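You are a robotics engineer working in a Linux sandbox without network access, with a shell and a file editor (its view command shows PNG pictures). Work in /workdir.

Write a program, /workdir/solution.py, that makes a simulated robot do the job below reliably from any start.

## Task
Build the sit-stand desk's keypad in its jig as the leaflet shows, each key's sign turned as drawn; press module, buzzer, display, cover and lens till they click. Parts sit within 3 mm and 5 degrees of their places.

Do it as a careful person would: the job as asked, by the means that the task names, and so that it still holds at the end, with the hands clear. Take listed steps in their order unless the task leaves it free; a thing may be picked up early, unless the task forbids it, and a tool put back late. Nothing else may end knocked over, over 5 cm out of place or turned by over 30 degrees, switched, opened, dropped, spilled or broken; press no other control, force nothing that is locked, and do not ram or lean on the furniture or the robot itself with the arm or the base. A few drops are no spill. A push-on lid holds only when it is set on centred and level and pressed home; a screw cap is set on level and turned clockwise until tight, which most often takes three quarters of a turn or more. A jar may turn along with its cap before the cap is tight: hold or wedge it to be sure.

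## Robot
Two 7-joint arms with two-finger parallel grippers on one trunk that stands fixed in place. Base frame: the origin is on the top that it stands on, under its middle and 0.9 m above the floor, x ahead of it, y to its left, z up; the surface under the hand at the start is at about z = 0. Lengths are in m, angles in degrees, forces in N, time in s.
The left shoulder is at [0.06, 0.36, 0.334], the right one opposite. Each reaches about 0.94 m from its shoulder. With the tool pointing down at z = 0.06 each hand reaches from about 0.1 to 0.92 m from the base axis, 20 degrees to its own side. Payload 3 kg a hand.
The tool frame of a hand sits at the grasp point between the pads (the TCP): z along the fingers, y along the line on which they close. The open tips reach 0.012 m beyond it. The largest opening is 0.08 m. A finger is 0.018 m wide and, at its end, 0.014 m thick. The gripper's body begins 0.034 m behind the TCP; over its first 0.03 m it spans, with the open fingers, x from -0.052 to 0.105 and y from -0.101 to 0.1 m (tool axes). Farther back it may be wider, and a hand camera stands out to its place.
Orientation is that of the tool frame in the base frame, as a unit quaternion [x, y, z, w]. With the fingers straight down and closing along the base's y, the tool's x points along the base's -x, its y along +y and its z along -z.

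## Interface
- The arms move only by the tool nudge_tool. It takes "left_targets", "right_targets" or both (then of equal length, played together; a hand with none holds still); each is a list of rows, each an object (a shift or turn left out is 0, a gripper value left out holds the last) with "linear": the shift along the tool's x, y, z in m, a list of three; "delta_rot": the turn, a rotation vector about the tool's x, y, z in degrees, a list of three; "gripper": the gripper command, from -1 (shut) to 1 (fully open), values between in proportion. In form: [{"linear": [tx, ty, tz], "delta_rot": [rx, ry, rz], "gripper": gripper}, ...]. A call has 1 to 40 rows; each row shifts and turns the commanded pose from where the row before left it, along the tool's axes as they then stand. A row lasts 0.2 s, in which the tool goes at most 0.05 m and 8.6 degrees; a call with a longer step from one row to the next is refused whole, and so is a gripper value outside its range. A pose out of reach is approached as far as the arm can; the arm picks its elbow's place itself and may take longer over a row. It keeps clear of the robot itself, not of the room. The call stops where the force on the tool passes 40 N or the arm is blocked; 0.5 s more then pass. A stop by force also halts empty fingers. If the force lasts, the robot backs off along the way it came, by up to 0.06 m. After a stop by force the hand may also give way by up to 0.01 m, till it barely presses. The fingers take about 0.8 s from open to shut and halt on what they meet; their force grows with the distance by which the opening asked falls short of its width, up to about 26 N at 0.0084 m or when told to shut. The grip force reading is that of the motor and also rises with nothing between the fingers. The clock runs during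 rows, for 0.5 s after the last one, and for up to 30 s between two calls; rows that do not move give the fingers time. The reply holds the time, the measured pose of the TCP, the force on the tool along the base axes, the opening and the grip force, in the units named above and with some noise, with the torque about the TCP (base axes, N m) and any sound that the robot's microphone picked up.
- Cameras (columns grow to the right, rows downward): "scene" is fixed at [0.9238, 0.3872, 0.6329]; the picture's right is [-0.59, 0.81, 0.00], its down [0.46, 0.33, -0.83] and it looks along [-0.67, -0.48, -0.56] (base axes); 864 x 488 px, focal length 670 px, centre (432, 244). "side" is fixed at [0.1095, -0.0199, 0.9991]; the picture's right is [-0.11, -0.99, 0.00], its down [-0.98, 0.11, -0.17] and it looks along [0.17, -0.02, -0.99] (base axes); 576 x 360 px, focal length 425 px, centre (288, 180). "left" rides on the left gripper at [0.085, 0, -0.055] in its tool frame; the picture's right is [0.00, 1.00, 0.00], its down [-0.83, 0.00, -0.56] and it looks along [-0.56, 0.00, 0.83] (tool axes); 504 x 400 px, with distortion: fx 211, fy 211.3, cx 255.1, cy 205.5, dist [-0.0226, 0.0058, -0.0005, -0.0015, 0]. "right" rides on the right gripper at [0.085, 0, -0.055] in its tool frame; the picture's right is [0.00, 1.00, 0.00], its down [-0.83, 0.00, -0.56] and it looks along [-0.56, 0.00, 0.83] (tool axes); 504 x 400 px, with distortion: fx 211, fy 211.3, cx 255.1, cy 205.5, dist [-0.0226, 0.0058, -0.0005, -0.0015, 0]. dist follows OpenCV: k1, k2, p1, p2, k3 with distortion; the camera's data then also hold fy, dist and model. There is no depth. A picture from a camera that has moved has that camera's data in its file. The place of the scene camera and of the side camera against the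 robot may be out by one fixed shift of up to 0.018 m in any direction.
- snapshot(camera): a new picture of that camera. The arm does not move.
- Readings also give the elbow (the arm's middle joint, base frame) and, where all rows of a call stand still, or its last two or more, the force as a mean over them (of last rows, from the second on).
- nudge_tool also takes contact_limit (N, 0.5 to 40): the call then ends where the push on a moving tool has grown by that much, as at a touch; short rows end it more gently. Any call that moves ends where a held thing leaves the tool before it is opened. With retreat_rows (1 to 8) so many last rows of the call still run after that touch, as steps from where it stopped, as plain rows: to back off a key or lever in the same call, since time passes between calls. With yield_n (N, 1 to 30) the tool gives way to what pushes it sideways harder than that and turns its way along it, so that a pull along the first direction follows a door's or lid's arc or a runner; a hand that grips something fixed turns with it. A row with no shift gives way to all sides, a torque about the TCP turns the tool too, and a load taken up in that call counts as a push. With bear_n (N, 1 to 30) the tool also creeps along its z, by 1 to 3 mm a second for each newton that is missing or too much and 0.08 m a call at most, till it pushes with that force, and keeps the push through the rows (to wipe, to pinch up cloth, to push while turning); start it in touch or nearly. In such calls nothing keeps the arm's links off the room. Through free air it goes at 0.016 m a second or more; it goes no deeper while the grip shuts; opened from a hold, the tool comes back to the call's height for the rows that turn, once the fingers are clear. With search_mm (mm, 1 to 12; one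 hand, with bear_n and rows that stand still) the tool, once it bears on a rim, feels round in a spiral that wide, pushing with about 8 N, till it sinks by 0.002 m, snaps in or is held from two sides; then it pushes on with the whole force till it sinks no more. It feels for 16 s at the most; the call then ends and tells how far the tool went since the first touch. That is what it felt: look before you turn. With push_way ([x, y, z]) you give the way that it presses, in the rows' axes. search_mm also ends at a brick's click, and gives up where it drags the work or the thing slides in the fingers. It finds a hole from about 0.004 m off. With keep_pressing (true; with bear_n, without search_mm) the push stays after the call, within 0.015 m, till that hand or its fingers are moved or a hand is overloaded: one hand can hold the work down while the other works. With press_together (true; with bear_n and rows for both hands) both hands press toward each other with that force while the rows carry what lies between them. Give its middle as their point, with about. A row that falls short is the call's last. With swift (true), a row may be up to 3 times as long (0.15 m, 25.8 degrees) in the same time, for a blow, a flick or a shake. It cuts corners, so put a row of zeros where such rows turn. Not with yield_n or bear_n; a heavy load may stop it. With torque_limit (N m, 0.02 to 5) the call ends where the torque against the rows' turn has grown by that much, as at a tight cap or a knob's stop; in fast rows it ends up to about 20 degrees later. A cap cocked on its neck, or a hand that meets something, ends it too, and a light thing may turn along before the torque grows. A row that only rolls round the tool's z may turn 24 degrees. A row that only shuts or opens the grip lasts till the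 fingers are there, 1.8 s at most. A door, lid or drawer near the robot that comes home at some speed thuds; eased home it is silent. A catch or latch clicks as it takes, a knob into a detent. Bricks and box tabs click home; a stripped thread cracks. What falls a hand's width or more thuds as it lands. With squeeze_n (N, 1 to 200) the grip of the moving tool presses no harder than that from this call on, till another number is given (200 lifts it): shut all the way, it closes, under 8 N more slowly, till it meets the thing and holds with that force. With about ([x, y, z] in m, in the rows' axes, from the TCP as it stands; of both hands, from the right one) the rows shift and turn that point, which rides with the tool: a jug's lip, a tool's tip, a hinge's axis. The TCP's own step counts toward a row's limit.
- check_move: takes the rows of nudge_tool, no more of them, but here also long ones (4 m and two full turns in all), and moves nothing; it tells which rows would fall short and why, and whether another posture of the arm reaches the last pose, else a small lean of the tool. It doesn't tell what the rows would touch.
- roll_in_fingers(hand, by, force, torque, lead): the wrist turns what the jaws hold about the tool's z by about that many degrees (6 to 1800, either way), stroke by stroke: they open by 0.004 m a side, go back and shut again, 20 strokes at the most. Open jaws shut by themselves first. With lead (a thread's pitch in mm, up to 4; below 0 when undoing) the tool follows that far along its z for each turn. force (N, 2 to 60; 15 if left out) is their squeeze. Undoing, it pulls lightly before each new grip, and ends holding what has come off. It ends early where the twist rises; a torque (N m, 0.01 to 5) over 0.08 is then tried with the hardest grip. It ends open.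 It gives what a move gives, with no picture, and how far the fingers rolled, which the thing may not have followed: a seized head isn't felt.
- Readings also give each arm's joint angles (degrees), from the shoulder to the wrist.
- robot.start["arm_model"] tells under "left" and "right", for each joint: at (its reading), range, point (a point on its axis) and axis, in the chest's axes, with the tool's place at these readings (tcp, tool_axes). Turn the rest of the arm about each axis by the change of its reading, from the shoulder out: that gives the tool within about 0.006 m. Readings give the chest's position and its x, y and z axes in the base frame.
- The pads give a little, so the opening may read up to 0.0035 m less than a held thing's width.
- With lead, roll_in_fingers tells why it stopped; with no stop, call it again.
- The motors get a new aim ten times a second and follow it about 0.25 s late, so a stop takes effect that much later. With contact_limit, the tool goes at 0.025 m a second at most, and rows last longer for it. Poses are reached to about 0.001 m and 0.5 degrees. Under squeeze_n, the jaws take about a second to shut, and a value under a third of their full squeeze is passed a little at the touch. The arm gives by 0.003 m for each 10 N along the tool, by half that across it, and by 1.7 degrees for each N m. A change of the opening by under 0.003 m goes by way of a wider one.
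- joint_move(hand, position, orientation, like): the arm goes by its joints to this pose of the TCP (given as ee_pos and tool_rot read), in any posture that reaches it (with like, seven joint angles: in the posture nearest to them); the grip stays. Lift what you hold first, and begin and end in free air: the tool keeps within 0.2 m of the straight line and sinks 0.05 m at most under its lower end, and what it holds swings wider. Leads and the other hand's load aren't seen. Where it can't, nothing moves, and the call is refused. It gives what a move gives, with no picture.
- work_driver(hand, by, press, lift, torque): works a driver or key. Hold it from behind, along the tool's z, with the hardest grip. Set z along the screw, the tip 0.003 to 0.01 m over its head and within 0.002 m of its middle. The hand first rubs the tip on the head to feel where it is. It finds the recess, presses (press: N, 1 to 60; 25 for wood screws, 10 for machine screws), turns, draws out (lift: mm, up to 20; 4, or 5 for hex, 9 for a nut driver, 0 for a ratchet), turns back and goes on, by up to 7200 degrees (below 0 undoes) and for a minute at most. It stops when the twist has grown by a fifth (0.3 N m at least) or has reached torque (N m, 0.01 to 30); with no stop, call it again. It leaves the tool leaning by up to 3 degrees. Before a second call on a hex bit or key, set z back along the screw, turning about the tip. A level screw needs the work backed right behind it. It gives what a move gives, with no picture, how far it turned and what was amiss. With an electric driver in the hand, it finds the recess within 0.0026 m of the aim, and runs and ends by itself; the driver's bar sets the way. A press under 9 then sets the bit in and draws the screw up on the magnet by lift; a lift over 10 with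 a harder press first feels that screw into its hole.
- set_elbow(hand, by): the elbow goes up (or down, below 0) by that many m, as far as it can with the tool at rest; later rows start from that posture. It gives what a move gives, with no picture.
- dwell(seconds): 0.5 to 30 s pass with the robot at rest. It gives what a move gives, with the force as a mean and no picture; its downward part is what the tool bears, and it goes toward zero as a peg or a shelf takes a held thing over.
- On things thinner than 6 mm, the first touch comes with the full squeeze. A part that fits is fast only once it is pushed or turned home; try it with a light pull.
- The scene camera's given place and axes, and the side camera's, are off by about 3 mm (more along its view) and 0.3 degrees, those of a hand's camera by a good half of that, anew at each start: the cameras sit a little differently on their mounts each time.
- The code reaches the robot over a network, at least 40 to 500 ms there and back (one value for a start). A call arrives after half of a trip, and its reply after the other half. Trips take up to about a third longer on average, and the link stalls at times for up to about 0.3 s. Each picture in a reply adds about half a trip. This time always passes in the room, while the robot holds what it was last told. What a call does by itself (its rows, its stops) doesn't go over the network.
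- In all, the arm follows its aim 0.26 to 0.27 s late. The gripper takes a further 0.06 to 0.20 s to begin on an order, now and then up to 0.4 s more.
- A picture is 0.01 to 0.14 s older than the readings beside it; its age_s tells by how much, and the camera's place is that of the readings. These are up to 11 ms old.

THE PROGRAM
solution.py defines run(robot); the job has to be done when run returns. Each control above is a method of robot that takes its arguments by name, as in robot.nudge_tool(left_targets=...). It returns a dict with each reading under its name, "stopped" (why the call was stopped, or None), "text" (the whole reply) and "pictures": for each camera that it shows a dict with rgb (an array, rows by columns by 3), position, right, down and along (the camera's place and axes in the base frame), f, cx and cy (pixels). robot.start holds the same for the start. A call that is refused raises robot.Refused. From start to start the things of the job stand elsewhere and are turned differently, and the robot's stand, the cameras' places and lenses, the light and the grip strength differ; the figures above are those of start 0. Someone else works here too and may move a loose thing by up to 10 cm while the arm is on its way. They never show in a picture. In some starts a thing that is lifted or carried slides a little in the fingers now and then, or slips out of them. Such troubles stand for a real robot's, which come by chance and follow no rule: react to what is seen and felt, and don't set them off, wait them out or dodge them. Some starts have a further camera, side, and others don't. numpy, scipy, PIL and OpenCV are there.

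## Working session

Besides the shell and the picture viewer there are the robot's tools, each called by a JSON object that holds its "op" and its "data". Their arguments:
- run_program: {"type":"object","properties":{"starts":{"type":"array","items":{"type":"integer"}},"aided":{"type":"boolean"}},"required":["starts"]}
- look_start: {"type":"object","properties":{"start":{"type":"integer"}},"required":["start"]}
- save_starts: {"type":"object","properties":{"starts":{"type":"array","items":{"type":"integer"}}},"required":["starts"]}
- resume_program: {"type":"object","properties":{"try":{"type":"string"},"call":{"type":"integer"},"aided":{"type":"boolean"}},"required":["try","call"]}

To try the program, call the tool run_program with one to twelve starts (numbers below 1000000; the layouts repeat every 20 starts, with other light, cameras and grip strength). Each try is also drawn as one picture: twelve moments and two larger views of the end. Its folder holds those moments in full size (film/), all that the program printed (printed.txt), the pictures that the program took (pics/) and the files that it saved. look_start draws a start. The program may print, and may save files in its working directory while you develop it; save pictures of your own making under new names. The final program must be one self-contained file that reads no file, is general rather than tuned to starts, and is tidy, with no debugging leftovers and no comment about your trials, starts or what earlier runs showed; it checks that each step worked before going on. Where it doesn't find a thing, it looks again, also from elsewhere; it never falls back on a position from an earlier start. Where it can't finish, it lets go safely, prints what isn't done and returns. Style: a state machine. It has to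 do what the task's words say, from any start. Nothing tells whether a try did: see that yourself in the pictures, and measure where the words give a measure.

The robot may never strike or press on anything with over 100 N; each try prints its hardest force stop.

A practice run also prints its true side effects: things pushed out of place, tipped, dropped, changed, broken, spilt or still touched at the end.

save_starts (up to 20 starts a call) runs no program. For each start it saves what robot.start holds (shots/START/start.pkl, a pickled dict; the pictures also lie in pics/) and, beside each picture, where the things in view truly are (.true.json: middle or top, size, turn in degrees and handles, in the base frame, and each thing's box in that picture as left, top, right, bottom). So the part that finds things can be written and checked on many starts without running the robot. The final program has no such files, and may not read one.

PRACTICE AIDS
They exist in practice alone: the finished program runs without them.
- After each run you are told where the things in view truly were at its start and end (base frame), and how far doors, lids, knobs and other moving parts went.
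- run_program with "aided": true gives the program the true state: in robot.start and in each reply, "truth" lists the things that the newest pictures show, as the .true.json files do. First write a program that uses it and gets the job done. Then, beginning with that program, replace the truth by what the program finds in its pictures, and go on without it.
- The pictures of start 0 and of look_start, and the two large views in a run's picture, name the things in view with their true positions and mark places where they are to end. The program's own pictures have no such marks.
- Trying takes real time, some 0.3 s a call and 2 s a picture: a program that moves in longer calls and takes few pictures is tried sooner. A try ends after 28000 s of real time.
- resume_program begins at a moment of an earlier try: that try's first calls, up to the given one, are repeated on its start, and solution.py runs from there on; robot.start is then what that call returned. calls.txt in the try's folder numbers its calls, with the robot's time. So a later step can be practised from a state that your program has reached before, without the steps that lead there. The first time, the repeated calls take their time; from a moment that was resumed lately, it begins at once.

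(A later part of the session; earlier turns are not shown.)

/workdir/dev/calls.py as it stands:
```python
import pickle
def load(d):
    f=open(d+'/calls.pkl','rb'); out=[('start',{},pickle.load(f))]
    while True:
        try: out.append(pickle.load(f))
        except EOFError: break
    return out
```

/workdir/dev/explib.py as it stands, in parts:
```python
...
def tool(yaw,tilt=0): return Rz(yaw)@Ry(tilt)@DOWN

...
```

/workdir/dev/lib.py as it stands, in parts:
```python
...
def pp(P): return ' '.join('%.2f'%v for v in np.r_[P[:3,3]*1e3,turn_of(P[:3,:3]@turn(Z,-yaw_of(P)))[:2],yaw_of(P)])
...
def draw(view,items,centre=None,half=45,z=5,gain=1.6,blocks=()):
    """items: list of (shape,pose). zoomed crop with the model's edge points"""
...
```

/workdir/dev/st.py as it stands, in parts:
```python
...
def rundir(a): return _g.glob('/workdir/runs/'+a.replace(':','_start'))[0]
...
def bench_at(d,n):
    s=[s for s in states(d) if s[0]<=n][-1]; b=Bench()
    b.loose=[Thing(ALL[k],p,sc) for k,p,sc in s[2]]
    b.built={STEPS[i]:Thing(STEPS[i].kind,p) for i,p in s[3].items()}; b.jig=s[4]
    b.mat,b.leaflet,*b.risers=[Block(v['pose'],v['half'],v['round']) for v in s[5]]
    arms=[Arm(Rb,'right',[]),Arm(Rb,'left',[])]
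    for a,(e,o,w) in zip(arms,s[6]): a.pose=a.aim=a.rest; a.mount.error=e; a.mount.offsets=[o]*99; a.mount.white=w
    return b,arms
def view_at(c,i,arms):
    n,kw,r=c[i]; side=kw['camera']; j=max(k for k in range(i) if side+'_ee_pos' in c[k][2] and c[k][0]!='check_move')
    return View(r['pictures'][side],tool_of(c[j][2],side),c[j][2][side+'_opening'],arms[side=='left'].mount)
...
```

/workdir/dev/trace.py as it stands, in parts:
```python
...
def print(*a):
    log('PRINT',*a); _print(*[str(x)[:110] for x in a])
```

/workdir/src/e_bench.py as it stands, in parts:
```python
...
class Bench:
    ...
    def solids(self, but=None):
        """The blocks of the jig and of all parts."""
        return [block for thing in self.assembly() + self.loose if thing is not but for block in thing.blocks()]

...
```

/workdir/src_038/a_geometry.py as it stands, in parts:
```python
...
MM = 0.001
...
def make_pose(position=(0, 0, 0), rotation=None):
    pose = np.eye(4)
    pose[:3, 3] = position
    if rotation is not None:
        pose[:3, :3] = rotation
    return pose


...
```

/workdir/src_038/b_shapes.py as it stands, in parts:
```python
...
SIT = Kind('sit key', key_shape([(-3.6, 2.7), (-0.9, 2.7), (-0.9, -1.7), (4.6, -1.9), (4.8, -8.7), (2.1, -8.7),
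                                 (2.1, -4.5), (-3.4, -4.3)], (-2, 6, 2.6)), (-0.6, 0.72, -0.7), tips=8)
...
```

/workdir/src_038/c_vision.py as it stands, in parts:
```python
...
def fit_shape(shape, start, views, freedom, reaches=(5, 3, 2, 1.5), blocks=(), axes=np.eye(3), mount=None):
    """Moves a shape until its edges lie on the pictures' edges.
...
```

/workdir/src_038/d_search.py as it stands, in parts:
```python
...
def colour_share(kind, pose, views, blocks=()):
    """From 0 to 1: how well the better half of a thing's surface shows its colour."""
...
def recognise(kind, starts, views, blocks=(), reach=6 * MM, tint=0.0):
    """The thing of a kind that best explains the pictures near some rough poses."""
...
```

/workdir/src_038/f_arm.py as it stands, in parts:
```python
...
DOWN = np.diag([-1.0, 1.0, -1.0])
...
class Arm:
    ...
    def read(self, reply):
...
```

{"op": "run_program", "data": {"starts": [60,61,63,65,66,68,69,71,72,74,75,93], "aided": true}}

```text
start 60: the program ran to its end; ended at 1012 s after 773 calls; force stops 0; side effects: none; picture: runs/038_start60/film.png
truly, at the start (base frame, m): circuit board middle [0.43, 0.085, 0.019], turned -90.0 degrees; key dome middle [0.428, -0.05, 0.013], turned -112.0 degrees; key dome middle [0.367, 0.257, 0.013], turned 53.0 degrees; key dome middle [0.262, 0.181, 0.013], turned 91.0 degrees; key dome middle [0.305, 0.059, 0.013], turned -161.0 degrees; key frame middle [0.214, 0.258, 0.013], turned -15.0 degrees; arrow keycap middle [0.327, -0.077, 0.016], turned -171.0 degrees; arrow keycap middle [0.2, -0.346, 0.016], turned -29.0 degrees; sit keycap middle [0.341, -0.143, 0.016], turned 82.0 degrees; stand keycap middle [0.358, -0.005, 0.016], turned 141.0 degrees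; radio module middle [0.336, 0.106, 0.013], turned -151.0 degrees; buzzer middle [0.368, 0.151, 0.013], turned -95.0 degrees; height display middle [0.284, 0.107, 0.013], turned -11.0 degrees; keypad cover middle [0.453, -0.18, 0.015], turned 87.0 degrees; display lens middle [0.34, -0.312, 0.019], turned -90.0 degrees; keypad leaflet middle [0.626, -0.059, 0.133], turned -94.0 degrees
truly, at the end (base frame, m): circuit board middle [0.25, -0.05, 0.017], turned -90.0 degrees; key dome middle [0.25, -0.063, 0.021], turned -112.0 degrees; key dome middle [0.25, -0.13, 0.021], turned -38.0 degrees; key dome middle [0.25, -0.096, 0.021], turned 91.0 degrees; key dome middle [0.25, -0.028, 0.021], turned 123.0 degrees; key frame middle [0.251, -0.08, 0.021], turned -90.0 degrees; arrow keycap middle [0.251, -0.029, 0.03], turned -90.0 degrees; arrow keycap middle [0.251, -0.063, 0.03], turned 90.0 degrees; sit keycap middle [0.251, -0.097, 0.03], turned -90.0 degrees; stand keycap middle [0.251, -0.131, 0.03], turned -90.0 degrees; radio module middle [0.236, 0.039, 0.021], turned -90.0 degrees; height display middle [0.26, 0.018, 0.021], turned 90.0 degrees; keypad cover middle [0.25, -0.05, 0.023], turned -90.0 degrees; display lens middle [0.26, 0.018, 0.031], turned -90.0 degrees; sponge middle [0.43, 0.41, 0.016]; blue microfibre cloth middle [0.609, -0.55, 0.009]
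truly, parts that move: spray bottle trigger turns from 0 (shut) to 20 (open) degrees: -0 at the start, -0 to -0 on the way, -0 at the end
arrow key: the fingers did not close on it
The keypad is built.

start 61: the program ran to its end; ended at 1007 s after 721 calls; force stops 0; side effects: none; picture: runs/038_start61/film.png
truly, at the start (base frame, m): circuit board middle [0.43, 0.185, 0.019], turned -90.0 degrees; key dome middle [0.239, 0.281, 0.013], turned 90.0 degrees; key dome middle [0.389, 0.057, 0.013], turned -119.0 degrees; key dome middle [0.374, 0.006, 0.013], turned -109.0 degrees; key dome middle [0.337, 0.246, 0.013], turned 18.0 degrees; key frame middle [0.245, 0.359, 0.013], turned -174.0 degrees; arrow keycap middle [0.353, -0.052, 0.016], turned -42.0 degrees; arrow keycap middle [0.265, -0.31, 0.008], turned -172.0 degrees; sit keycap middle [0.428, 0.052, 0.016], turned -103.0 degrees; stand keycap middle [0.371, -0.112, 0.016], turned 26.0 degrees; radio module middle [0.339, 0.107, 0.013], turned 54.0 degrees; buzzer middle [0.325, 0.045, 0.013], turned 61.0 degrees; height display middle [0.29, -0.084, 0.013], turned -5.0 degrees; keypad cover middle [0.43, -0.085, 0.015], turned -90.0 degrees; display lens middle [0.34, -0.212, 0.019], turned -90.0 degrees; spray bottle trigger middle [0.73, 0.375, 0.225], turned to -0.0 degrees (shut 0.0, open 20.0)
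truly, at the end (base frame, m): circuit board middle [0.249, 0.049, 0.017], turned -90.0 degrees; key dome middle [0.249, -0.031, 0.021], turned 75.0 degrees; key dome middle [0.249, 0.037, 0.021], turned -165.0 degrees; key dome middle [0.249, 0.071, 0.021], turned -134.0 degrees; key dome middle [0.249, 0.002, 0.021], turned 17.0 degrees; key frame middle [0.249, 0.02, 0.021], turned 90.0 degrees; arrow keycap middle [0.25, 0.071, 0.03], turned -90.0 degrees; arrow keycap middle [0.249, 0.037, 0.03], turned 90.0 degrees; sit keycap middle [0.249, 0.003, 0.03], turned -90.0 degrees; stand keycap middle [0.249, -0.031, 0.03], turned -90.0 degrees; radio module middle [0.235, 0.138, 0.021], turned 90.0 degrees; height display middle [0.259, 0.117, 0.021], turned 90.0 degrees; keypad cover middle [0.25, 0.049, 0.023], turned -90.0 degrees; display lens middle [0.26, 0.117, 0.031], turned -90.0 degrees; sponge middle [0.43, 0.51, 0.016]; blue microfibre cloth middle [0.609, -0.45, 0.009]
truly, parts that move: spray bottle trigger turns from 0 (shut) to 20 (open) degrees: -0 at the start, -0 to -0 on the way, -0 at the end
key dome: stopped in row 9 (right hand): the held thing left the tool; the commanded pose is now the measured 
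key frame: it has slid in the fingers
The keypad is built.

start 63: the program ran to its end; ended at 1037 s after 780 calls; force stops 0; side effects: none; picture: runs/038_start63/film.png
truly, at the start (base frame, m): circuit board middle [0.43, 0.185, 0.019], turned -90.0 degrees; key dome middle [0.316, 0.346, 0.013], turned 17.0 degrees; key dome middle [0.198, 0.29, 0.013], turned 20.0 degrees; key dome middle [0.358, 0.322, 0.013], turned -6.0 degrees; key dome middle [0.216, 0.203, 0.013], turned -14.0 degrees; key frame middle [0.331, 0.059, 0.013], turned -84.0 degrees; arrow keycap middle [0.359, -0.063, 0.016], turned 19.0 degrees; arrow keycap middle [0.243, -0.186, 0.016], turned -34.0 degrees; sit keycap middle [0.357, -0.156, 0.016], turned 152.0 degrees; stand keycap middle [0.38, -0.301, 0.008], turned 65.0 degrees; radio module middle [0.39, 0.328, 0.013], turned 58.0 degrees; buzzer middle [0.271, 0.321, 0.013], turned -55.0 degrees; height display middle [0.281, 0.191, 0.013], turned 37.0 degrees; keypad cover middle [0.43, -0.085, 0.015], turned -90.0 degrees; display lens middle [0.34, -0.212, 0.019], turned -90.0 degrees; spray bottle trigger middle [0.699, 0.339, 0.225], turned to -0.0 degrees (shut 0.0, open 20.0)
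truly, at the end (base frame, m): circuit board middle [0.251, 0.051, 0.017], turned -90.0 degrees; key dome middle [0.25, -0.029, 0.021], turned 32.0 degrees; key dome middle [0.251, 0.005, 0.021], turned -27.0 degrees; key dome middle [0.251, 0.039, 0.021], turned -97.0 degrees; key dome middle [0.251, 0.073, 0.021], turned -90.0 degrees; key frame middle [0.251, 0.022, 0.021], turned -90.0 degrees; arrow keycap middle [0.25, 0.073, 0.03], turned -90.0 degrees; arrow keycap middle [0.251, 0.039, 0.03], turned 90.0 degrees; sit keycap middle [0.25, 0.005, 0.03], turned -90.0 degrees; stand keycap middle [0.25, -0.029, 0.03], turned -90.0 degrees; radio module middle [0.237, 0.14, 0.021], turned 90.0 degrees; buzzer middle [0.237, 0.108, 0.021], turned -56.0 degrees; height display middle [0.261, 0.119, 0.021], turned 90.0 degrees; keypad cover middle [0.25, 0.05, 0.023], turned -90.0 degrees; display lens middle [0.26, 0.118, 0.031], turned -90.0 degrees; sponge middle [0.43, 0.51, 0.016]
truly, parts that move: spray bottle trigger turns from 0 (shut) to 20 (open) degrees: -0 at the start, -0 to -0 on the way, -0 at the end
The keypad is built.

start 65: the program ran to its end; ended at 962 s after 792 calls; force stops 0; side effects: none; picture: runs/038_start65/film.png
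truly, at the start (base frame, m): circuit board middle [0.43, 0.185, 0.019], turned -90.0 degrees; key dome middle [0.204, 0.194, 0.013], turned 24.0 degrees; key dome middle [0.389, 0.358, 0.013], turned 143.0 degrees; key dome middle [0.334, 0.373, 0.008], turned 176.0 degrees; key dome middle [0.487, 0.233, 0.005], turned -4.0 degrees; key frame middle [0.342, 0.106, 0.013], turned -72.0 degrees; arrow keycap middle [0.344, -0.034, 0.016], turned -127.0 degrees; arrow keycap middle [0.276, -0.185, 0.016], turned 10.0 degrees; sit keycap middle [0.222, -0.268, 0.014], turned 72.0 degrees; stand keycap middle [0.305, -0.308, 0.008], turned -161.0 degrees; radio module middle [0.488, 0.201, 0.005], turned 59.0 degrees; buzzer middle [0.34, 0.24, 0.013], turned 48.0 degrees; height display middle [0.4, 0.315, 0.013], turned -175.0 degrees; keypad cover middle [0.44, -0.148, 0.015], turned -100.0 degrees; display lens middle [0.34, -0.212, 0.019], turned -90.0 degrees; spray bottle trigger middle [0.703, 0.368, 0.225], turned to -0.0 degrees (shut 0.0, open 20.0)
truly, at the end (base frame, m): circuit board middle [0.251, 0.051, 0.017], turned -90.0 degrees; key dome middle [0.251, 0.004, 0.021], turned 55.0 degrees; key dome middle [0.252, 0.073, 0.021], turned 158.0 degrees; key dome middle [0.251, -0.029, 0.021], turned -94.0 degrees; key dome middle [0.252, 0.039, 0.021], turned -94.0 degrees; key frame middle [0.251, 0.022, 0.021], turned -90.0 degrees; arrow keycap middle [0.251, 0.073, 0.03], turned -90.0 degrees; arrow keycap middle [0.251, 0.039, 0.03], turned 90.0 degrees; sit keycap middle [0.251, 0.005, 0.03], turned -90.0 degrees; stand keycap middle [0.251, -0.029, 0.03], turned -90.0 degrees; radio module middle [0.237, 0.14, 0.021], turned -90.0 degrees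; height display middle [0.261, 0.119, 0.021], turned 90.0 degrees; keypad cover middle [0.25, 0.05, 0.023], turned -90.0 degrees; display lens middle [0.26, 0.118, 0.031], turned -89.0 degrees; sponge middle [0.43, 0.51, 0.016]
truly, parts that move: spray bottle trigger turns from 0 (shut) to 20 (open) degrees: -0 at the start, -0 to -0 on the way, -0 at the end
The keypad is built.

start 66: the program ran to its end; ended at 2413 s after 1237 calls; force stops 0; side effects: none; picture: runs/038_start66/film.png
truly, at the start (base frame, m): circuit board middle [0.43, 0.085, 0.019], turned -90.0 degrees; key dome middle [0.205, 0.174, 0.013], turned 43.0 degrees; key dome middle [0.342, 0.33, 0.005], turned 96.0 degrees; key dome middle [0.383, 0.205, 0.013], turned 71.0 degrees; key dome middle [0.304, 0.227, 0.013], turned 160.0 degrees; key frame middle [0.355, 0.036, 0.013], turned -85.0 degrees; arrow keycap middle [0.432, -0.338, 0.016], turned 27.0 degrees; arrow keycap middle [0.295, -0.285, 0.016], turned 97.0 degrees; sit keycap middle [0.331, -0.201, 0.016], turned -117.0 degrees; stand keycap middle [0.348, -0.439, 0.008], turned 126.0 degrees; radio module middle [0.375, -0.141, 0.013], turned 121.0 degrees; buzzer middle [0.484, 0.109, 0.005], turned 85.0 degrees; height display middle [0.201, 0.246, 0.013], turned -120.0 degrees; keypad cover middle [0.43, -0.185, 0.015], turned -90.0 degrees; display lens middle [0.34, -0.312, 0.019], turned -90.0 degrees; spray bottle trigger middle [0.671, 0.258, 0.225], turned to -0.0 degrees (shut 0.0, open 20.0)
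truly, at the end (base frame, m): circuit board middle [0.25, -0.05, 0.017], turned -90.0 degrees; key dome middle [0.25, -0.13, 0.021], turned 161.0 degrees; key dome middle [0.25, -0.062, 0.021], turned 71.0 degrees; key dome middle [0.25, -0.028, 0.021], turned 83.0 degrees; key frame middle [0.25, -0.079, 0.021], turned 90.0 degrees; arrow keycap middle [0.25, -0.028, 0.03], turned -90.0 degrees; arrow keycap middle [0.25, -0.062, 0.03], turned 90.0 degrees; sit keycap middle [0.25, -0.096, 0.03], turned -90.0 degrees; stand keycap middle [0.25, -0.13, 0.03], turned -90.0 degrees; radio module middle [0.236, 0.039, 0.021], turned -90.0 degrees; buzzer middle [0.236, 0.007, 0.021], turned -6.0 degrees; height display middle [0.26, 0.018, 0.021], turned -90.0 degrees; keypad cover middle [0.25, -0.05, 0.023], turned -90.0 degrees; display lens middle [0.26, 0.018, 0.031], turned -90.0 degrees; sponge middle [0.43, 0.41, 0.016]; blue microfibre cloth middle [0.609, -0.55, 0.009]
truly, parts that move: spray bottle trigger turns from 0 (shut) to 20 (open) degrees: -0 at the start, -0 to -0 on the way, -0 at the end
circuit board: stopped in row 6 (right hand): the held thing left the tool; the commanded pose is now the meas
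key dome: the fingers met something on the way down
key dome: the fingers met something on the way down
key dome: the fingers did not get all the way down
key dome: the fingers did not get all the way down
key dome: the fingers met something on the way down
key dome: the fingers met something on the way down
key dome: the fingers did not get all the way down
key dome: the fingers met something on the way down
key dome: the fingers met something on the way down
key dome: the fingers met something on the way down
key dome: the fingers met something on the way down
The keypad is built.

start 68: the program ran to its end; ended at 854 s after 708 calls; force stops 0; side effects: none; picture: runs/038_start68/film.png
truly, at the start (base frame, m): circuit board middle [0.43, 0.085, 0.019], turned -90.0 degrees; key dome middle [0.457, 0.213, 0.013], turned -174.0 degrees; key dome middle [0.199, -0.063, 0.013], turned 103.0 degrees; key dome middle [0.305, -0.185, 0.013], turned -25.0 degrees; key dome middle [0.348, 0.23, 0.013], turned -56.0 degrees; key frame middle [0.34, -0.015, 0.013], turned -90.0 degrees; arrow keycap middle [0.394, -0.318, 0.016], turned -75.0 degrees; arrow keycap middle [0.229, -0.191, 0.016], turned -102.0 degrees; sit keycap middle [0.314, -0.143, 0.016], turned 27.0 degrees; stand keycap middle [0.214, -0.234, 0.016], turned -90.0 degrees; radio module middle [0.362, -0.151, 0.013], turned 16.0 degrees; buzzer middle [0.196, 0.177, 0.013], turned 38.0 degrees; height display middle [0.298, 0.275, 0.01], turned 55.0 degrees; keypad cover middle [0.422, -0.147, 0.015], turned 93.0 degrees; display lens middle [0.34, -0.312, 0.019], turned -90.0 degrees; spray bottle trigger middle [0.741, 0.254, 0.225], turned to -0.0 degrees (shut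 0.0, open 20.0)
truly, at the end (base frame, m): circuit board middle [0.251, -0.05, 0.017], turned -90.0 degrees; key dome middle [0.25, -0.096, 0.021], turned 96.0 degrees; key dome middle [0.251, -0.027, 0.021], turned 11.0 degrees; key dome middle [0.251, -0.062, 0.021], turned -26.0 degrees; key dome middle [0.25, -0.13, 0.021], turned -57.0 degrees; key frame middle [0.25, -0.079, 0.021], turned -90.0 degrees; arrow keycap middle [0.251, -0.062, 0.03], turned 90.0 degrees; arrow keycap middle [0.251, -0.028, 0.03], turned -90.0 degrees; sit keycap middle [0.25, -0.096, 0.03], turned -90.0 degrees; stand keycap middle [0.25, -0.129, 0.03], turned -90.0 degrees; radio module middle [0.236, 0.039, 0.021], turned 89.0 degrees; buzzer middle [0.236, 0.007, 0.021], turned 34.0 degrees; height display middle [0.261, 0.018, 0.021], turned 90.0 degrees; keypad cover middle [0.25, -0.05, 0.023], turned -90.0 degrees; display lens middle [0.261, 0.018, 0.031], turned -90.0 degrees; sponge middle [0.43, 0.41, 0.016]
truly, parts that move: spray bottle trigger turns from 0 (shut) to 20 (open) degrees: -0 at the start, -0 to -0 on the way, -0 at the end
The keypad is built.

start 69: the program ran to its end; ended at 1009 s after 950 calls; force stops 0; side effects: none; picture: runs/038_start69/film.png
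truly, at the start (base frame, m): circuit board middle [0.43, 0.185, 0.019], turned -90.0 degrees; key dome middle [0.255, 0.424, 0.005], turned 177.0 degrees; key dome middle [0.236, 0.326, 0.013], turned 95.0 degrees; key dome middle [0.263, 0.245, 0.013], turned -157.0 degrees; key dome middle [0.316, 0.213, 0.013], turned 83.0 degrees; key frame middle [0.34, 0.085, 0.013], turned -90.0 degrees; arrow keycap middle [0.26, -0.368, 0.008], turned 107.0 degrees; arrow keycap middle [0.234, -0.236, 0.016], turned 12.0 degrees; sit keycap middle [0.315, -0.026, 0.016], turned 101.0 degrees; stand keycap middle [0.28, -0.211, 0.016], turned 26.0 degrees; radio module middle [0.391, 0.322, 0.013], turned -148.0 degrees; buzzer middle [0.502, 0.267, 0.005], turned 118.0 degrees; height display middle [0.339, 0.353, 0.013], turned -133.0 degrees; keypad cover middle [0.43, -0.085, 0.015], turned -90.0 degrees; display lens middle [0.34, -0.212, 0.019], turned -90.0 degrees; spray bottle trigger middle [0.693, 0.392, 0.225], turned to -0.0 degrees (shut 0.0, open 20.0)
truly, at the end (base frame, m): circuit board middle [0.25, 0.05, 0.017], turned -90.0 degrees; key dome middle [0.251, -0.03, 0.021], turned 163.0 degrees; key dome middle [0.251, 0.004, 0.021], turned 63.0 degrees; key dome middle [0.251, 0.038, 0.021], turned -154.0 degrees; key dome middle [0.25, 0.073, 0.021], turned 8.0 degrees; key frame middle [0.251, 0.022, 0.021], turned -90.0 degrees; arrow keycap middle [0.25, 0.039, 0.03], turned 90.0 degrees; arrow keycap middle [0.25, 0.073, 0.03], turned -90.0 degrees; sit keycap middle [0.25, 0.005, 0.03], turned -90.0 degrees; stand keycap middle [0.25, -0.029, 0.03], turned -91.0 degrees; radio module middle [0.236, 0.139, 0.021], turned -90.0 degrees; height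 display middle [0.26, 0.118, 0.021], turned -90.0 degrees; keypad cover middle [0.251, 0.05, 0.023], turned -90.0 degrees; display lens middle [0.261, 0.118, 0.031], turned -90.0 degrees; sponge middle [0.43, 0.51, 0.016]; blue microfibre cloth middle [0.609, -0.45, 0.009]
truly, parts that move: spray bottle trigger turns from 0 (shut) to 20 (open) degrees: -0 at the start, -0 to -0 on the way, -0 at the end
The keypad is built.

start 71: the program ran to its end; ended at 845 s after 767 calls; force stops 0; side effects: none; picture: runs/038_start71/film.png
truly, at the start (base frame, m): circuit board middle [0.43, 0.085, 0.019], turned -90.0 degrees; key dome middle [0.222, 0.204, 0.013], turned 178.0 degrees; key dome middle [0.343, -0.106, 0.013], turned -127.0 degrees; key dome middle [0.406, -0.051, 0.013], turned 105.0 degrees; key dome middle [0.359, 0.122, 0.013], turned -64.0 degrees; key frame middle [0.34, -0.015, 0.013], turned -90.0 degrees; arrow keycap middle [0.293, -0.321, 0.016], turned 91.0 degrees; arrow keycap middle [0.188, -0.312, 0.014], turned -19.0 degrees; sit keycap middle [0.414, -0.32, 0.016], turned -157.0 degrees; stand keycap middle [0.301, -0.226, 0.016], turned -166.0 degrees; radio module middle [0.229, 0.239, 0.013], turned 162.0 degrees; buzzer middle [0.306, 0.146, 0.013], turned -77.0 degrees; height display middle [0.22, 0.329, 0.005], turned -18.0 degrees; keypad cover middle [0.43, -0.185, 0.015], turned -90.0 degrees; display lens middle [0.34, -0.312, 0.019], turned -90.0 degrees; spray bottle trigger middle [0.684, 0.307, 0.225], turned to -0.0 degrees (shut 0.0, open 20.0)
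truly, at the end (base frame, m): circuit board middle [0.251, -0.05, 0.017], turned -90.0 degrees; key dome middle [0.25, -0.13, 0.021], turned 176.0 degrees; key dome middle [0.251, -0.062, 0.021], turned -126.0 degrees; key dome middle [0.25, -0.096, 0.021], turned -64.0 degrees; key frame middle [0.251, -0.079, 0.021], turned -90.0 degrees; arrow keycap middle [0.251, -0.027, 0.03], turned -90.0 degrees; arrow keycap middle [0.251, -0.061, 0.03], turned 90.0 degrees; sit keycap middle [0.251, -0.095, 0.03], turned -90.0 degrees; stand keycap middle [0.251, -0.13, 0.03], turned -90.0 degrees; radio module middle [0.236, 0.039, 0.021], turned 90.0 degrees; height display middle [0.261, 0.018, 0.021], turned 90.0 degrees; keypad cover middle [0.25, -0.05, 0.023], turned -90.0 degrees; display lens middle [0.261, 0.018, 0.031], turned -90.0 degrees; sponge middle [0.43, 0.41, 0.016]; yellow terry cloth middle [0.321, 0.919, -0.047]
truly, parts that move: spray bottle trigger turns from 0 (shut) to 20 (open) degrees: -0 at the start, -0 to -0 on the way, -0 at the end
The keypad is built.

start 72: the program ran to its end; ended at 1056 s after 763 calls; force stops 0; side effects: none; picture: runs/038_start72/film.png
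truly, at the start (base frame, m): circuit board middle [0.43, 0.085, 0.019], turned -90.0 degrees; key dome middle [0.33, 0.23, 0.013], turned 30.0 degrees; key dome middle [0.417, 0.219, 0.013], turned -25.0 degrees; key dome middle [0.259, 0.237, 0.013], turned 26.0 degrees; key dome middle [0.196, 0.14, 0.013], turned -117.0 degrees; key frame middle [0.338, -0.075, 0.013], turned -96.0 degrees; arrow keycap middle [0.27, -0.32, 0.016], turned -93.0 degrees; arrow keycap middle [0.405, -0.05, 0.016], turned -92.0 degrees; sit keycap middle [0.353, -0.246, 0.016], turned -176.0 degrees; stand keycap middle [0.371, -0.175, 0.016], turned 32.0 degrees; radio module middle [0.313, 0.266, 0.005], turned -179.0 degrees; buzzer middle [0.483, -0.013, 0.005], turned -76.0 degrees; height display middle [0.337, 0.046, 0.013], turned -50.0 degrees; keypad cover middle [0.448, -0.255, 0.015], turned -91.0 degrees; display lens middle [0.34, -0.312, 0.019], turned -90.0 degrees; spray bottle trigger middle [0.723, 0.27, 0.225], turned to -0.0 degrees (shut 0.0, open 20.0)
truly, at the end (base frame, m): circuit board middle [0.25, -0.051, 0.017], turned -90.0 degrees; key dome middle [0.25, -0.062, 0.021], turned 33.0 degrees; key dome middle [0.25, -0.028, 0.021], turned 6.0 degrees; key dome middle [0.25, -0.131, 0.021], turned 30.0 degrees; key dome middle [0.25, -0.096, 0.021], turned -84.0 degrees; key frame middle [0.25, -0.079, 0.021], turned -90.0 degrees; arrow keycap middle [0.25, -0.062, 0.03], turned 90.0 degrees; arrow keycap middle [0.25, -0.028, 0.03], turned -90.0 degrees; sit keycap middle [0.25, -0.096, 0.03], turned -90.0 degrees; stand keycap middle [0.25, -0.13, 0.03], turned -90.0 degrees; radio module middle [0.235, 0.038, 0.021], turned 91.0 degrees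; height display middle [0.26, 0.017, 0.021], turned -90.0 degrees; keypad cover middle [0.25, -0.051, 0.023], turned -90.0 degrees; display lens middle [0.26, 0.017, 0.031], turned -90.0 degrees; sponge middle [0.43, 0.41, 0.016]
truly, parts that move: spray bottle trigger turns from 0 (shut) to 20 (open) degrees: -0 at the start, -0 to -0 on the way, -0 at the end
cover: stopped in row 11 (left hand): the held thing left the tool; the commanded pose is now the measured one
The keypad is built.

start 74: the program ran to its end; ended at 914 s after 798 calls; force stops 0; side effects: none; picture: runs/038_start74/film.png
truly, at the start (base frame, m): circuit board middle [0.43, 0.185, 0.019], turned -90.0 degrees; key dome middle [0.258, 0.354, 0.013], turned -173.0 degrees; key dome middle [0.32, 0.267, 0.013], turned -135.0 degrees; key dome middle [0.318, 0.33, 0.013], turned -74.0 degrees; key dome middle [0.183, 0.196, 0.008], turned 86.0 degrees; key frame middle [0.34, 0.085, 0.013], turned -90.0 degrees; arrow keycap middle [0.311, -0.096, 0.016], turned -90.0 degrees; arrow keycap middle [0.204, -0.226, 0.016], turned -164.0 degrees; sit keycap middle [0.433, -0.22, 0.016], turned 8.0 degrees; stand keycap middle [0.335, -0.298, 0.008], turned -53.0 degrees; radio module middle [0.421, 0.336, 0.013], turned 165.0 degrees; buzzer middle [0.217, 0.293, 0.013], turned -19.0 degrees; height display middle [0.3, 0.417, 0.005], turned -21.0 degrees; keypad cover middle [0.43, -0.085, 0.015], turned -90.0 degrees; display lens middle [0.34, -0.212, 0.019], turned -90.0 degrees; spray bottle trigger middle [0.67, 0.356, 0.225], turned to -0.0 degrees (shut 0.0, open 20.0)
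truly, at the end (base frame, m): circuit board middle [0.251, 0.05, 0.017], turned -90.0 degrees; key dome middle [0.251, 0.004, 0.021], turned 157.0 degrees; key dome middle [0.251, 0.072, 0.021], turned 150.0 degrees; key dome middle [0.251, 0.038, 0.021], turned -75.0 degrees; key dome middle [0.251, -0.029, 0.021], turned -63.0 degrees; key frame middle [0.251, 0.022, 0.021], turned -90.0 degrees; arrow keycap middle [0.251, 0.073, 0.03], turned -90.0 degrees; arrow keycap middle [0.251, 0.039, 0.03], turned 90.0 degrees; sit keycap middle [0.251, 0.005, 0.03], turned -90.0 degrees; stand keycap middle [0.251, -0.029, 0.03], turned -90.0 degrees; radio module middle [0.236, 0.139, 0.021], turned 90.0 degrees; buzzer middle [0.236, 0.107, 0.021], turned -51.0 degrees; height display middle [0.261, 0.118, 0.021], turned 90.0 degrees; keypad cover middle [0.251, 0.05, 0.023], turned -90.0 degrees; display lens middle [0.261, 0.118, 0.031], turned -90.0 degrees; sponge middle [0.43, 0.51, 0.016]
truly, parts that move: spray bottle trigger turns from 0 (shut) to 20 (open) degrees: -0 at the start, -0 to -0 on the way, -0 at the end
The keypad is built.

start 75: the program ran to its end; ended at 1089 s after 1066 calls; force stops 0; side effects: none; picture: runs/038_start75/film.png
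truly, at the start (base frame, m): circuit board middle [0.43, 0.085, 0.019], turned -90.0 degrees; key dome middle [0.21, 0.203, 0.013], turned 146.0 degrees; key dome middle [0.293, 0.102, 0.013], turned -85.0 degrees; key dome middle [0.247, -0.183, 0.013], turned -78.0 degrees; key dome middle [0.271, 0.232, 0.013], turned -113.0 degrees; key frame middle [0.34, -0.015, 0.013], turned -90.0 degrees; arrow keycap middle [0.189, -0.205, 0.014], turned 96.0 degrees; arrow keycap middle [0.31, -0.111, 0.016], turned -94.0 degrees; sit keycap middle [0.273, -0.32, 0.016], turned -75.0 degrees; stand keycap middle [0.329, -0.163, 0.016], turned -23.0 degrees; radio module middle [0.364, 0.255, 0.013], turned -112.0 degrees; buzzer middle [0.485, -0.039, 0.005], turned -45.0 degrees; height display middle [0.263, 0.325, 0.005], turned -11.0 degrees; keypad cover middle [0.43, -0.185, 0.015], turned -90.0 degrees; display lens middle [0.34, -0.312, 0.019], turned -90.0 degrees; spray bottle trigger middle [0.716, 0.23, 0.225], turned to -0.0 degrees (shut 0.0, open 20.0)
truly, at the end (base frame, m): circuit board middle [0.251, -0.05, 0.017], turned -90.0 degrees; key dome middle [0.25, -0.13, 0.021], turned -118.0 degrees; key dome middle [0.251, -0.028, 0.021], turned -160.0 degrees; key dome middle [0.25, -0.096, 0.021], turned -93.0 degrees; key dome middle [0.25, -0.062, 0.021], turned -112.0 degrees; key frame middle [0.251, -0.079, 0.021], turned -91.0 degrees; arrow keycap middle [0.251, -0.062, 0.03], turned 89.0 degrees; arrow keycap middle [0.251, -0.028, 0.03], turned -90.0 degrees; sit keycap middle [0.273, -0.32, 0.016], turned -75.0 degrees; stand keycap middle [0.329, -0.163, 0.016], turned -23.0 degrees; radio module middle [0.237, 0.039, 0.021], turned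 -91.0 degrees; buzzer middle [0.237, 0.007, 0.021], turned 45.0 degrees; height display middle [0.261, 0.018, 0.021], turned 90.0 degrees; keypad cover middle [0.43, -0.185, 0.015], turned -90.0 degrees; display lens middle [0.34, -0.312, 0.019], turned -90.0 degrees; sponge middle [0.43, 0.41, 0.016]
truly, parts that move: spray bottle trigger turns from 0 (shut) to 20 (open) degrees: -0 at the start, -0 to -0 on the way, -0 at the end
The sit key is not to be found.
Not done: sit key, stand key, cover, lens

start 93: the program ran to its end; ended at 1424 s after 1043 calls; force stops 0; side effects: none; picture: runs/038_start93/film.png
truly, at the start (base frame, m): circuit board middle [0.38, 0.285, 0.019], turned -90.0 degrees; key dome middle [0.122, 0.063, 0.005], turned -59.0 degrees; key dome middle [0.17, 0.444, 0.013], turned 48.0 degrees; key dome middle [0.12, 0.113, 0.005], turned -105.0 degrees; key dome middle [0.182, 0.351, 0.013], turned -90.0 degrees; key frame middle [0.29, 0.185, 0.013], turned -90.0 degrees; arrow keycap middle [0.375, 0.156, 0.016], turned -84.0 degrees; arrow keycap middle [0.244, -0.129, 0.016], turned 54.0 degrees; sit keycap middle [0.206, 0.004, 0.016], turned 116.0 degrees; stand keycap middle [0.191, -0.096, 0.016], turned -15.0 degrees; radio module middle [0.156, 0.299, 0.013], turned -146.0 degrees; buzzer middle [0.225, 0.354, 0.013], turned -75.0 degrees; height display middle [0.301, 0.453, 0.013], turned 128.0 degrees; keypad cover middle [0.38, 0.015, 0.015], turned -90.0 degrees; display lens middle [0.29, -0.112, 0.019], turned -90.0 degrees; spray bottle trigger middle [0.613, 0.467, 0.225], turned to -0.0 degrees (shut 0.0, open 20.0)
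truly, at the end (base frame, m): circuit board middle [0.199, 0.15, 0.017], turned -90.0 degrees; key dome middle [0.199, 0.172, 0.021], turned -57.0 degrees; key dome middle [0.2, 0.138, 0.021], turned 0.0 degrees; key frame middle [0.2, 0.121, 0.021], turned -90.0 degrees; arrow keycap middle [0.2, 0.172, 0.03], turned -90.0 degrees; arrow keycap middle [0.2, 0.139, 0.03], turned 90.0 degrees; sit keycap middle [0.2, 0.104, 0.03], turned -90.0 degrees; stand keycap middle [0.2, 0.07, 0.03], turned -90.0 degrees; height display middle [0.209, 0.218, 0.021], turned 90.0 degrees; keypad cover middle [0.2, 0.15, 0.023], turned -90.0 degrees; display lens middle [0.21, 0.218, 0.031], turned -91.0 degrees; blue microfibre cloth middle [0.559, -0.35, 0.009]
truly, parts that move: spray bottle trigger turns from 0 (shut) to 20 (open) degrees: -0 at the start, -0 to -0 on the way, -0 at the end
The keypad is built.
```

```bash
cd /workdir; python3 dev/summ.py 038 | cut -c1-250; head -22 runs/038_start75/log.txt | cut -c1-160; grep -n -A60 "NEXT_STEP.*arrow" runs/038_start75/log.txt | tail -30 | cut -c1-160
```

```text
== 038_start60 real s 1043 cpu s 79 calls 773
  survey 153, board/r 70, module/r 40, buzzer/r 37, display/r 39, dome/r 45 w1, dome/r 38, dome/r 45 w1, dome/l 53 w1, frame/r 66, arrow/r 47 w1, arrow/r 107 [L271 INSPE3 RECOV1 LAY_D1 L283:the fingers did not close on it], sit/r 58 w1, stand/r 42, c
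== 038_start61 real s 957 cpu s 73 calls 721
  survey 174, board/r 75, module/r 42, buzzer/r 43, display/r 43, dome/r 85 [L115 INSPE2 CARRY2 RECOV1 SEARC1 L130:stopped in row 9 (right hand): the held thing le], dome/r 45, dome/r 43, dome/r 48, frame/r 56 [L227 CARRY2 L257:it has slid in the fin
== 038_start63 real s 1030 cpu s 79 calls 780
  survey 153, board/r 72, module/r 37, buzzer/r 37, display/r 85 w1 [L91 INSPE2 LAY_D1], dome/r 38, dome/l 48, dome/r 98 [L181 INSPE2 LAY_D1], dome/r 55 w1 [L223 INSPE2], frame/r 46, arrow/r 50 w1, arrow/l 65 w1, sit/l 59 w1 [L336  unw], stand/r 58 w
== 038_start65 real s 1087 cpu s 139 calls 792
  survey 136, board/r 66, module/r 144 [L43 INSPE3 LAY_D1], buzzer/r 32, display/l 46, dome/l 43 w1, dome/l 36, dome/r 47 c7, dome/l 91 [L216 INSPE2 LAY_D1 SEARC1], frame/l 38, arrow/l 39 w1, arrow/l 40, sit/l 74 w1 [L339 INSPE2 LAY_D1], stand/l 36, 
== 038_start66 real s 2589 cpu s 983 calls 1237
  survey 161, board/r 113 [L21 INSPE2 CARRY2 RECOV1 SEARC1 L36:stopped in row 6 (right hand): the held thing le], module/r 62 [L62 PRESS1], buzzer/l 50, display/r 124 [L117 INSPE10], dome/r 41, dome/r 40, dome/r 42, dome/r 1400 w1 c12 [L244 INSPE26 L
== 038_start68 real s 895 cpu s 73 calls 708
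  survey 146, board/r 68, module/r 55 [L42 INSPE2 SEARC1], buzzer/r 36, display/r 38, dome/r 44 w1, dome/r 37, dome/l 48, dome/l 45 w1, frame/l 41, arrow/l 36, arrow/r 49, sit/r 42, stand/l 59 w1, cover/l 48, lens/l 57 [L388  unw], survey 0 [L414  L4
== 038_start69 real s 1098 cpu s 98 calls 950
  survey 135, board/r 66, module/r 34, buzzer/l 129 [L67 INSPE4 LAY_D2 SEARC2], display/r 46, dome/r 39, dome/r 35, dome/r 87 c58 [L212 INSPE2 LAY_D1], dome/r 74 c15 [L311 INSPE3 LAY_D1], frame/r 45 w1, arrow/l 60 w1, arrow/l 46 w1, sit/l 43 w1, stan
== 038_start71 real s 930 cpu s 77 calls 767
  survey 130, board/r 64, module/r 33, buzzer/r 30, display/r 77 w1 [L91 INSPE2 LAY_D1], dome/r 40 w1, dome/r 31, dome/r 32, dome/r 51 [L203 PRESS1], frame/r 36, arrow/l 57 w1, arrow/r 81 [L291 INSPE2 LAY_D1 SEARC1], sit/r 32, stand/l 55 w1, cover/l 
== 038_start72 real s 1040 cpu s 79 calls 763
  survey 164, board/r 73, module/l 98 [L42 INSPE2 LAY_D1], buzzer/l 53 [L81  unw], display/l 40, dome/l 42, dome/l 43, dome/r 54, dome/r 59 w1, frame/r 54 w1, arrow/r 46 w1, arrow/l 68, sit/l 53 c8, stand/l 61 w2, cover/l 97 w1 [L375 INSPE2 CARRY2 RE
== 038_start74 real s 955 cpu s 77 calls 798
  survey 133, board/r 68, module/r 35, buzzer/r 37, display/r 61 [L95 INSPE2 LAY_D1], dome/r 33, dome/r 33, dome/r 32, dome/l 102 [L204 INSPE2 LAY_D1 SEARC1], frame/l 56 w1 [L249  unw], arrow/l 34, arrow/l 51 w1, sit/r 84 w1 [L336 INSPE2 LAY_D1], sta
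== 038_start75 real s 1152 cpu s 126 calls 1066
  survey 134, board/r 65, module/r 34, buzzer/r 47 [L64 PRESS1], display/r 126 c13 [L93 SEARC1 INSPE2 unw], dome/r 35, dome/r 33, dome/l 43, dome/l 119 [L221 INSPE3 LAY_D2 SEARC2], frame/l 37, arrow/l 45 w2, arrow/l 78 w2 [L342 INSPE2 LAY_D1], sit/l 
== 038_start93 real s 1380 cpu s 196 calls 1043
  survey 132, board/r 76, module/r 125 [L47 INSPE2 LAY_D1], buzzer/r 74 c12 [L87 INSPE2 LAY_D1], display/r 100 [L138 INSPE2 LAY_D1], dome/r 111 [L178 INSPE2 LAY_D1], dome/r 105 c7 [L218 INSPE2 LAY_D1], dome/r 185 [L263 INSPE4 LAY_D3 SEARC3], dome/r 1
CLEAR_VIEW #0 t=0 cpu=1 right 
FIND_LEAFLET #2 t=9.5 cpu=1 left 
SURVEY #10 t=17.7 cpu=1 right 
   jig 250.15 -49.78 15.78 0.06 -0.10 -89.90 [-0.2141, 1.2177, -0.0253, -0.2027, 0.0124, -0.0509, -0.0233]
   jig 250.16 -49.82 15.81 0.05 -0.10 -90.06 [-0.4907, 0.2408, -0.9666, -0.0022, 0.115, 0.2384, 0.1512]
   found key frame 340.35 -14.65 8.96 -0.00 -0.00 90.03 0.81
   found circuit board 430.36 85.27 17.12 0.00 0.00 -89.88 0.69
   found cover 430.27 -184.74 8.94 -0.02 -0.07 -89.97 0.65
   found lens 340.45 -311.70 16.94 0.00 0.00 89.80 0.76
   found key dome 209.88 203.45 16.16 -111.87 138.66 -102.31 0.76
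   found key dome 247.29 -182.56 9.17 0.00 0.00 -0.00 0.71
   found stand key 329.16 -162.81 9.00 -0.00 -0.00 -22.68 0.68
   found sit key 273.23 -319.70 8.94 -0.00 -0.00 -74.56 0.63
   found key dome 293.35 102.52 9.09 -0.00 -0.00 -0.00 0.59
   found key dome 270.99 232.32 9.05 0.00 0.00 -0.00 0.56
   found arrow key 310.33 -110.64 9.08 -0.00 -0.00 -93.51 0.74
   found radio module 364.09 255.08 8.87 -0.00 0.00 69.10 0.52
   found buzzer 484.27 -38.68 1.03 0.42 8.16 -0.05 0.68
NEXT_STEP #126 t=133.9 cpu=50 right 
CHOOSE_GRASP #126 t=133.9 cpu=50 right circuit board
   plan right circuit board direct cost 0.6 open 64 grasp 430.36 85.27 28.12 0.00 0.00 90.12
INSPECT #128 t=133.9 cpu=50 right circuit board
389-CHOOSE_GRASP #744 t=802.2 cpu=87 left sit key
390-SEARCH #744 t=802.2 cpu=87 left sit key
391-CHOOSE_GRASP #745 t=805.1 cpu=87 left sit key
392-SEARCH #745 t=805.1 cpu=87 left sit key
393-CHOOSE_GRASP #820 t=860.9 cpu=101 right sit key
394-SEARCH #820 t=860.9 cpu=101 right sit key
395-   found sit key 273.20 -319.73 8.90 0.00 0.00 -74.44 0.67
396-CHOOSE_GRASP #894 t=926.8 cpu=110 left sit key
397-   plan left sit key direct cost 1.3 open 36 grasp 273.20 -319.73 28.90 0.00 0.00 -74.44
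398-INSPECT #896 t=926.8 cpu=110 left sit key
399-   measure sit key 273.20 -319.73 8.90 0.00 0.00 -74.44 0.67 moved 0.0 2
400-CHOOSE_GRASP #904 t=943.9 cpu=111 left sit key
401-SEARCH #904 t=943.9 cpu=111 left sit key
402-CHOOSE_GRASP #905 t=946.5 cpu=111 left sit key
403-SEARCH #905 t=946.5 cpu=111 left sit key
404-CHOOSE_GRASP #979 t=1005.3 cpu=119 right sit key
405-SEARCH #979 t=1005.3 cpu=119 right sit key
406-   found sit key 273.26 -319.41 8.98 0.00 -0.00 -74.97 0.64
407-CHOOSE_GRASP #1053 t=1063.7 cpu=125 left sit key
408-   plan left sit key direct cost 1.2 open 36 grasp 273.26 -319.41 28.98 0.00 -0.00 -74.97
409-INSPECT #1055 t=1063.7 cpu=126 left sit key
410-   measure sit key 273.26 -319.41 8.98 0.00 -0.00 -74.97 0.64 moved 0.0 2
411-CHOOSE_GRASP #1063 t=1078.3 cpu=126 left sit key
412-SEARCH #1063 t=1078.3 cpu=126 left sit key
413-CHOOSE_GRASP #1064 t=1080.9 cpu=126 left sit key
414-SEARCH #1064 t=1080.9 cpu=126 left sit key
415-PRINT The sit key is not to be found.
416-LEAVE #1064 t=1080.9 cpu=126 left sit key
417-PRINT Not done: sit key, stand key, cover, lens
418-real s 1152 cpu s 126 calls 1066
```

```bash
cd /workdir; sed -n 368,392p runs/038_start75/log.txt | cut -c1-160; cat > /tmp/m.py <<'E'
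exec(open('/workdir/dev/st.py').read())
d=rundir('038:75'); c=load(d); b,arms=bench_at(d,894)
t=[t for t in b.loose if t.kind is SIT][0]
idx=[i for i in range(895,905) if c[i][0]=='snapshot']; V=[view_at(c,i,arms) for i in idx]
for i,v in zip(idx,V): print(i,pp(v.tool@make_pose(rotation=DOWN)),v.mount.white)
blocks=b.solids(but=t)
for vs in (V,V[:1],V[1:]):
    f=fit_shape(SIT.shape,t.pose,vs,(2,2,1,2,2,3),blocks=blocks); r=recognise(SIT,[t.pose],vs,blocks,4*MM)
    print(pp(f.pose),f.score,f.count,colour_share(SIT,f.pose,vs,blocks),'|',pp(r.pose),r.score,r.tint)
ims=[draw(v,[(SIT.shape,t.pose)],half=60,z=4) for v in V]+[draw(v,[(None,t.pose)],half=60,z=4) for v in V]
cv2.imwrite('v/m.png',np.vstack([np.hstack(ims[:2]),np.hstack(ims[2:])]))
E
python3 /tmp/m.py
```

```text
   closed 21.4
   feel True  {'limit': 8, 'step': 0.004} 353.60 81.30 40.40 -0.36 -0.03 -28.82 [-0.5, 0.5, -0.6]
CARRY #713 t=769.0 cpu=86 left arrow key
   inhand [-0.2, 0.1, -0.8] [-0.0, 0.6, 0.0] 0.56 91
   inhand [-0.7, 0.1, -0.5] [-0.0, -0.1, 0.0] 0.58 89
   guide key frame 28.76 0.70 0.83 0.00 -0.00 -0.66
INSERT #716 t=772.0 cpu=86 left arrow key
   settle [1.1, -0.4, 0.8] 0.2
   feel False   -0.41 -1.24 4.85 -0.00 -0.03 0.15 [-0.1, 0.3, 0.2]
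   bear None 3  0.67 0.57 5.05 -0.00 -0.03 0.15 [-0.3, 0.4, 0.7]
   feel False   0.67 0.47 5.05 -0.00 -0.03 0.15 [0.7, -0.2, 0.2]
   bear None 3  -0.23 -0.04 0.85 -0.00 -0.03 0.15 [0.1, -0.3, -0.3]
   feel False   -0.53 -0.24 -0.45 -0.00 -0.03 0.15 [0.1, 0.3, 0.5]
CHECK #729 t=793.1 cpu=86 left arrow key
   guide key frame 28.86 0.85 0.85 -0.00 -0.00 -0.56
   placed arrow key 0.20 -0.21 0.29 -0.49 1.31 0.04 0.67 2
NEXT_STEP #734 t=795.5 cpu=86 left arrow key
CHOOSE_GRASP #734 t=795.5 cpu=86 left sit key
   plan left sit key direct cost 1.0 open 36 grasp 273.23 -319.70 28.94 -0.00 -0.00 -74.56
INSPECT #736 t=795.5 cpu=86 left sit key
   measure sit key 273.23 -319.70 8.94 -0.00 -0.00 -74.56 0.63 moved 0.0 2
CHOOSE_GRASP #744 t=802.2 cpu=87 left sit key
SEARCH #744 t=802.2 cpu=87 left sit key
CHOOSE_GRASP #745 t=805.1 cpu=87 left sit key
SEARCH #745 t=805.1 cpu=87 left sit key
901 274.34 -321.75 116.36 -0.20 -0.10 -74.24 [114.61911   96.820656  72.011444]
904 275.72 -321.46 64.37 -0.21 -0.12 -74.27 [114.61911   96.820656  72.011444]
273.51 -319.45 9.44 0.07 -1.31 -73.36 0.4175277889484307 330 0.867916422112404 | 273.23 -319.75 8.95 0.00 -0.00 -73.85 0.4065918517223771 0.8660703843418011
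273.25 -319.45 9.23 0.30 -0.73 -74.35 0.4376670469502881 166 0.8634441535493492 | 273.11 -319.66 8.91 0.00 0.00 -74.46 0.4297836431533592 0.8625484835799978
273.54 -319.73 9.12 -0.07 -0.98 -73.15 0.41359940312675403 165 0.8141795796997937 | 273.35 -319.85 8.92 0.00 -0.00 -73.49 0.4031079085590471 0.8141388720549749
```

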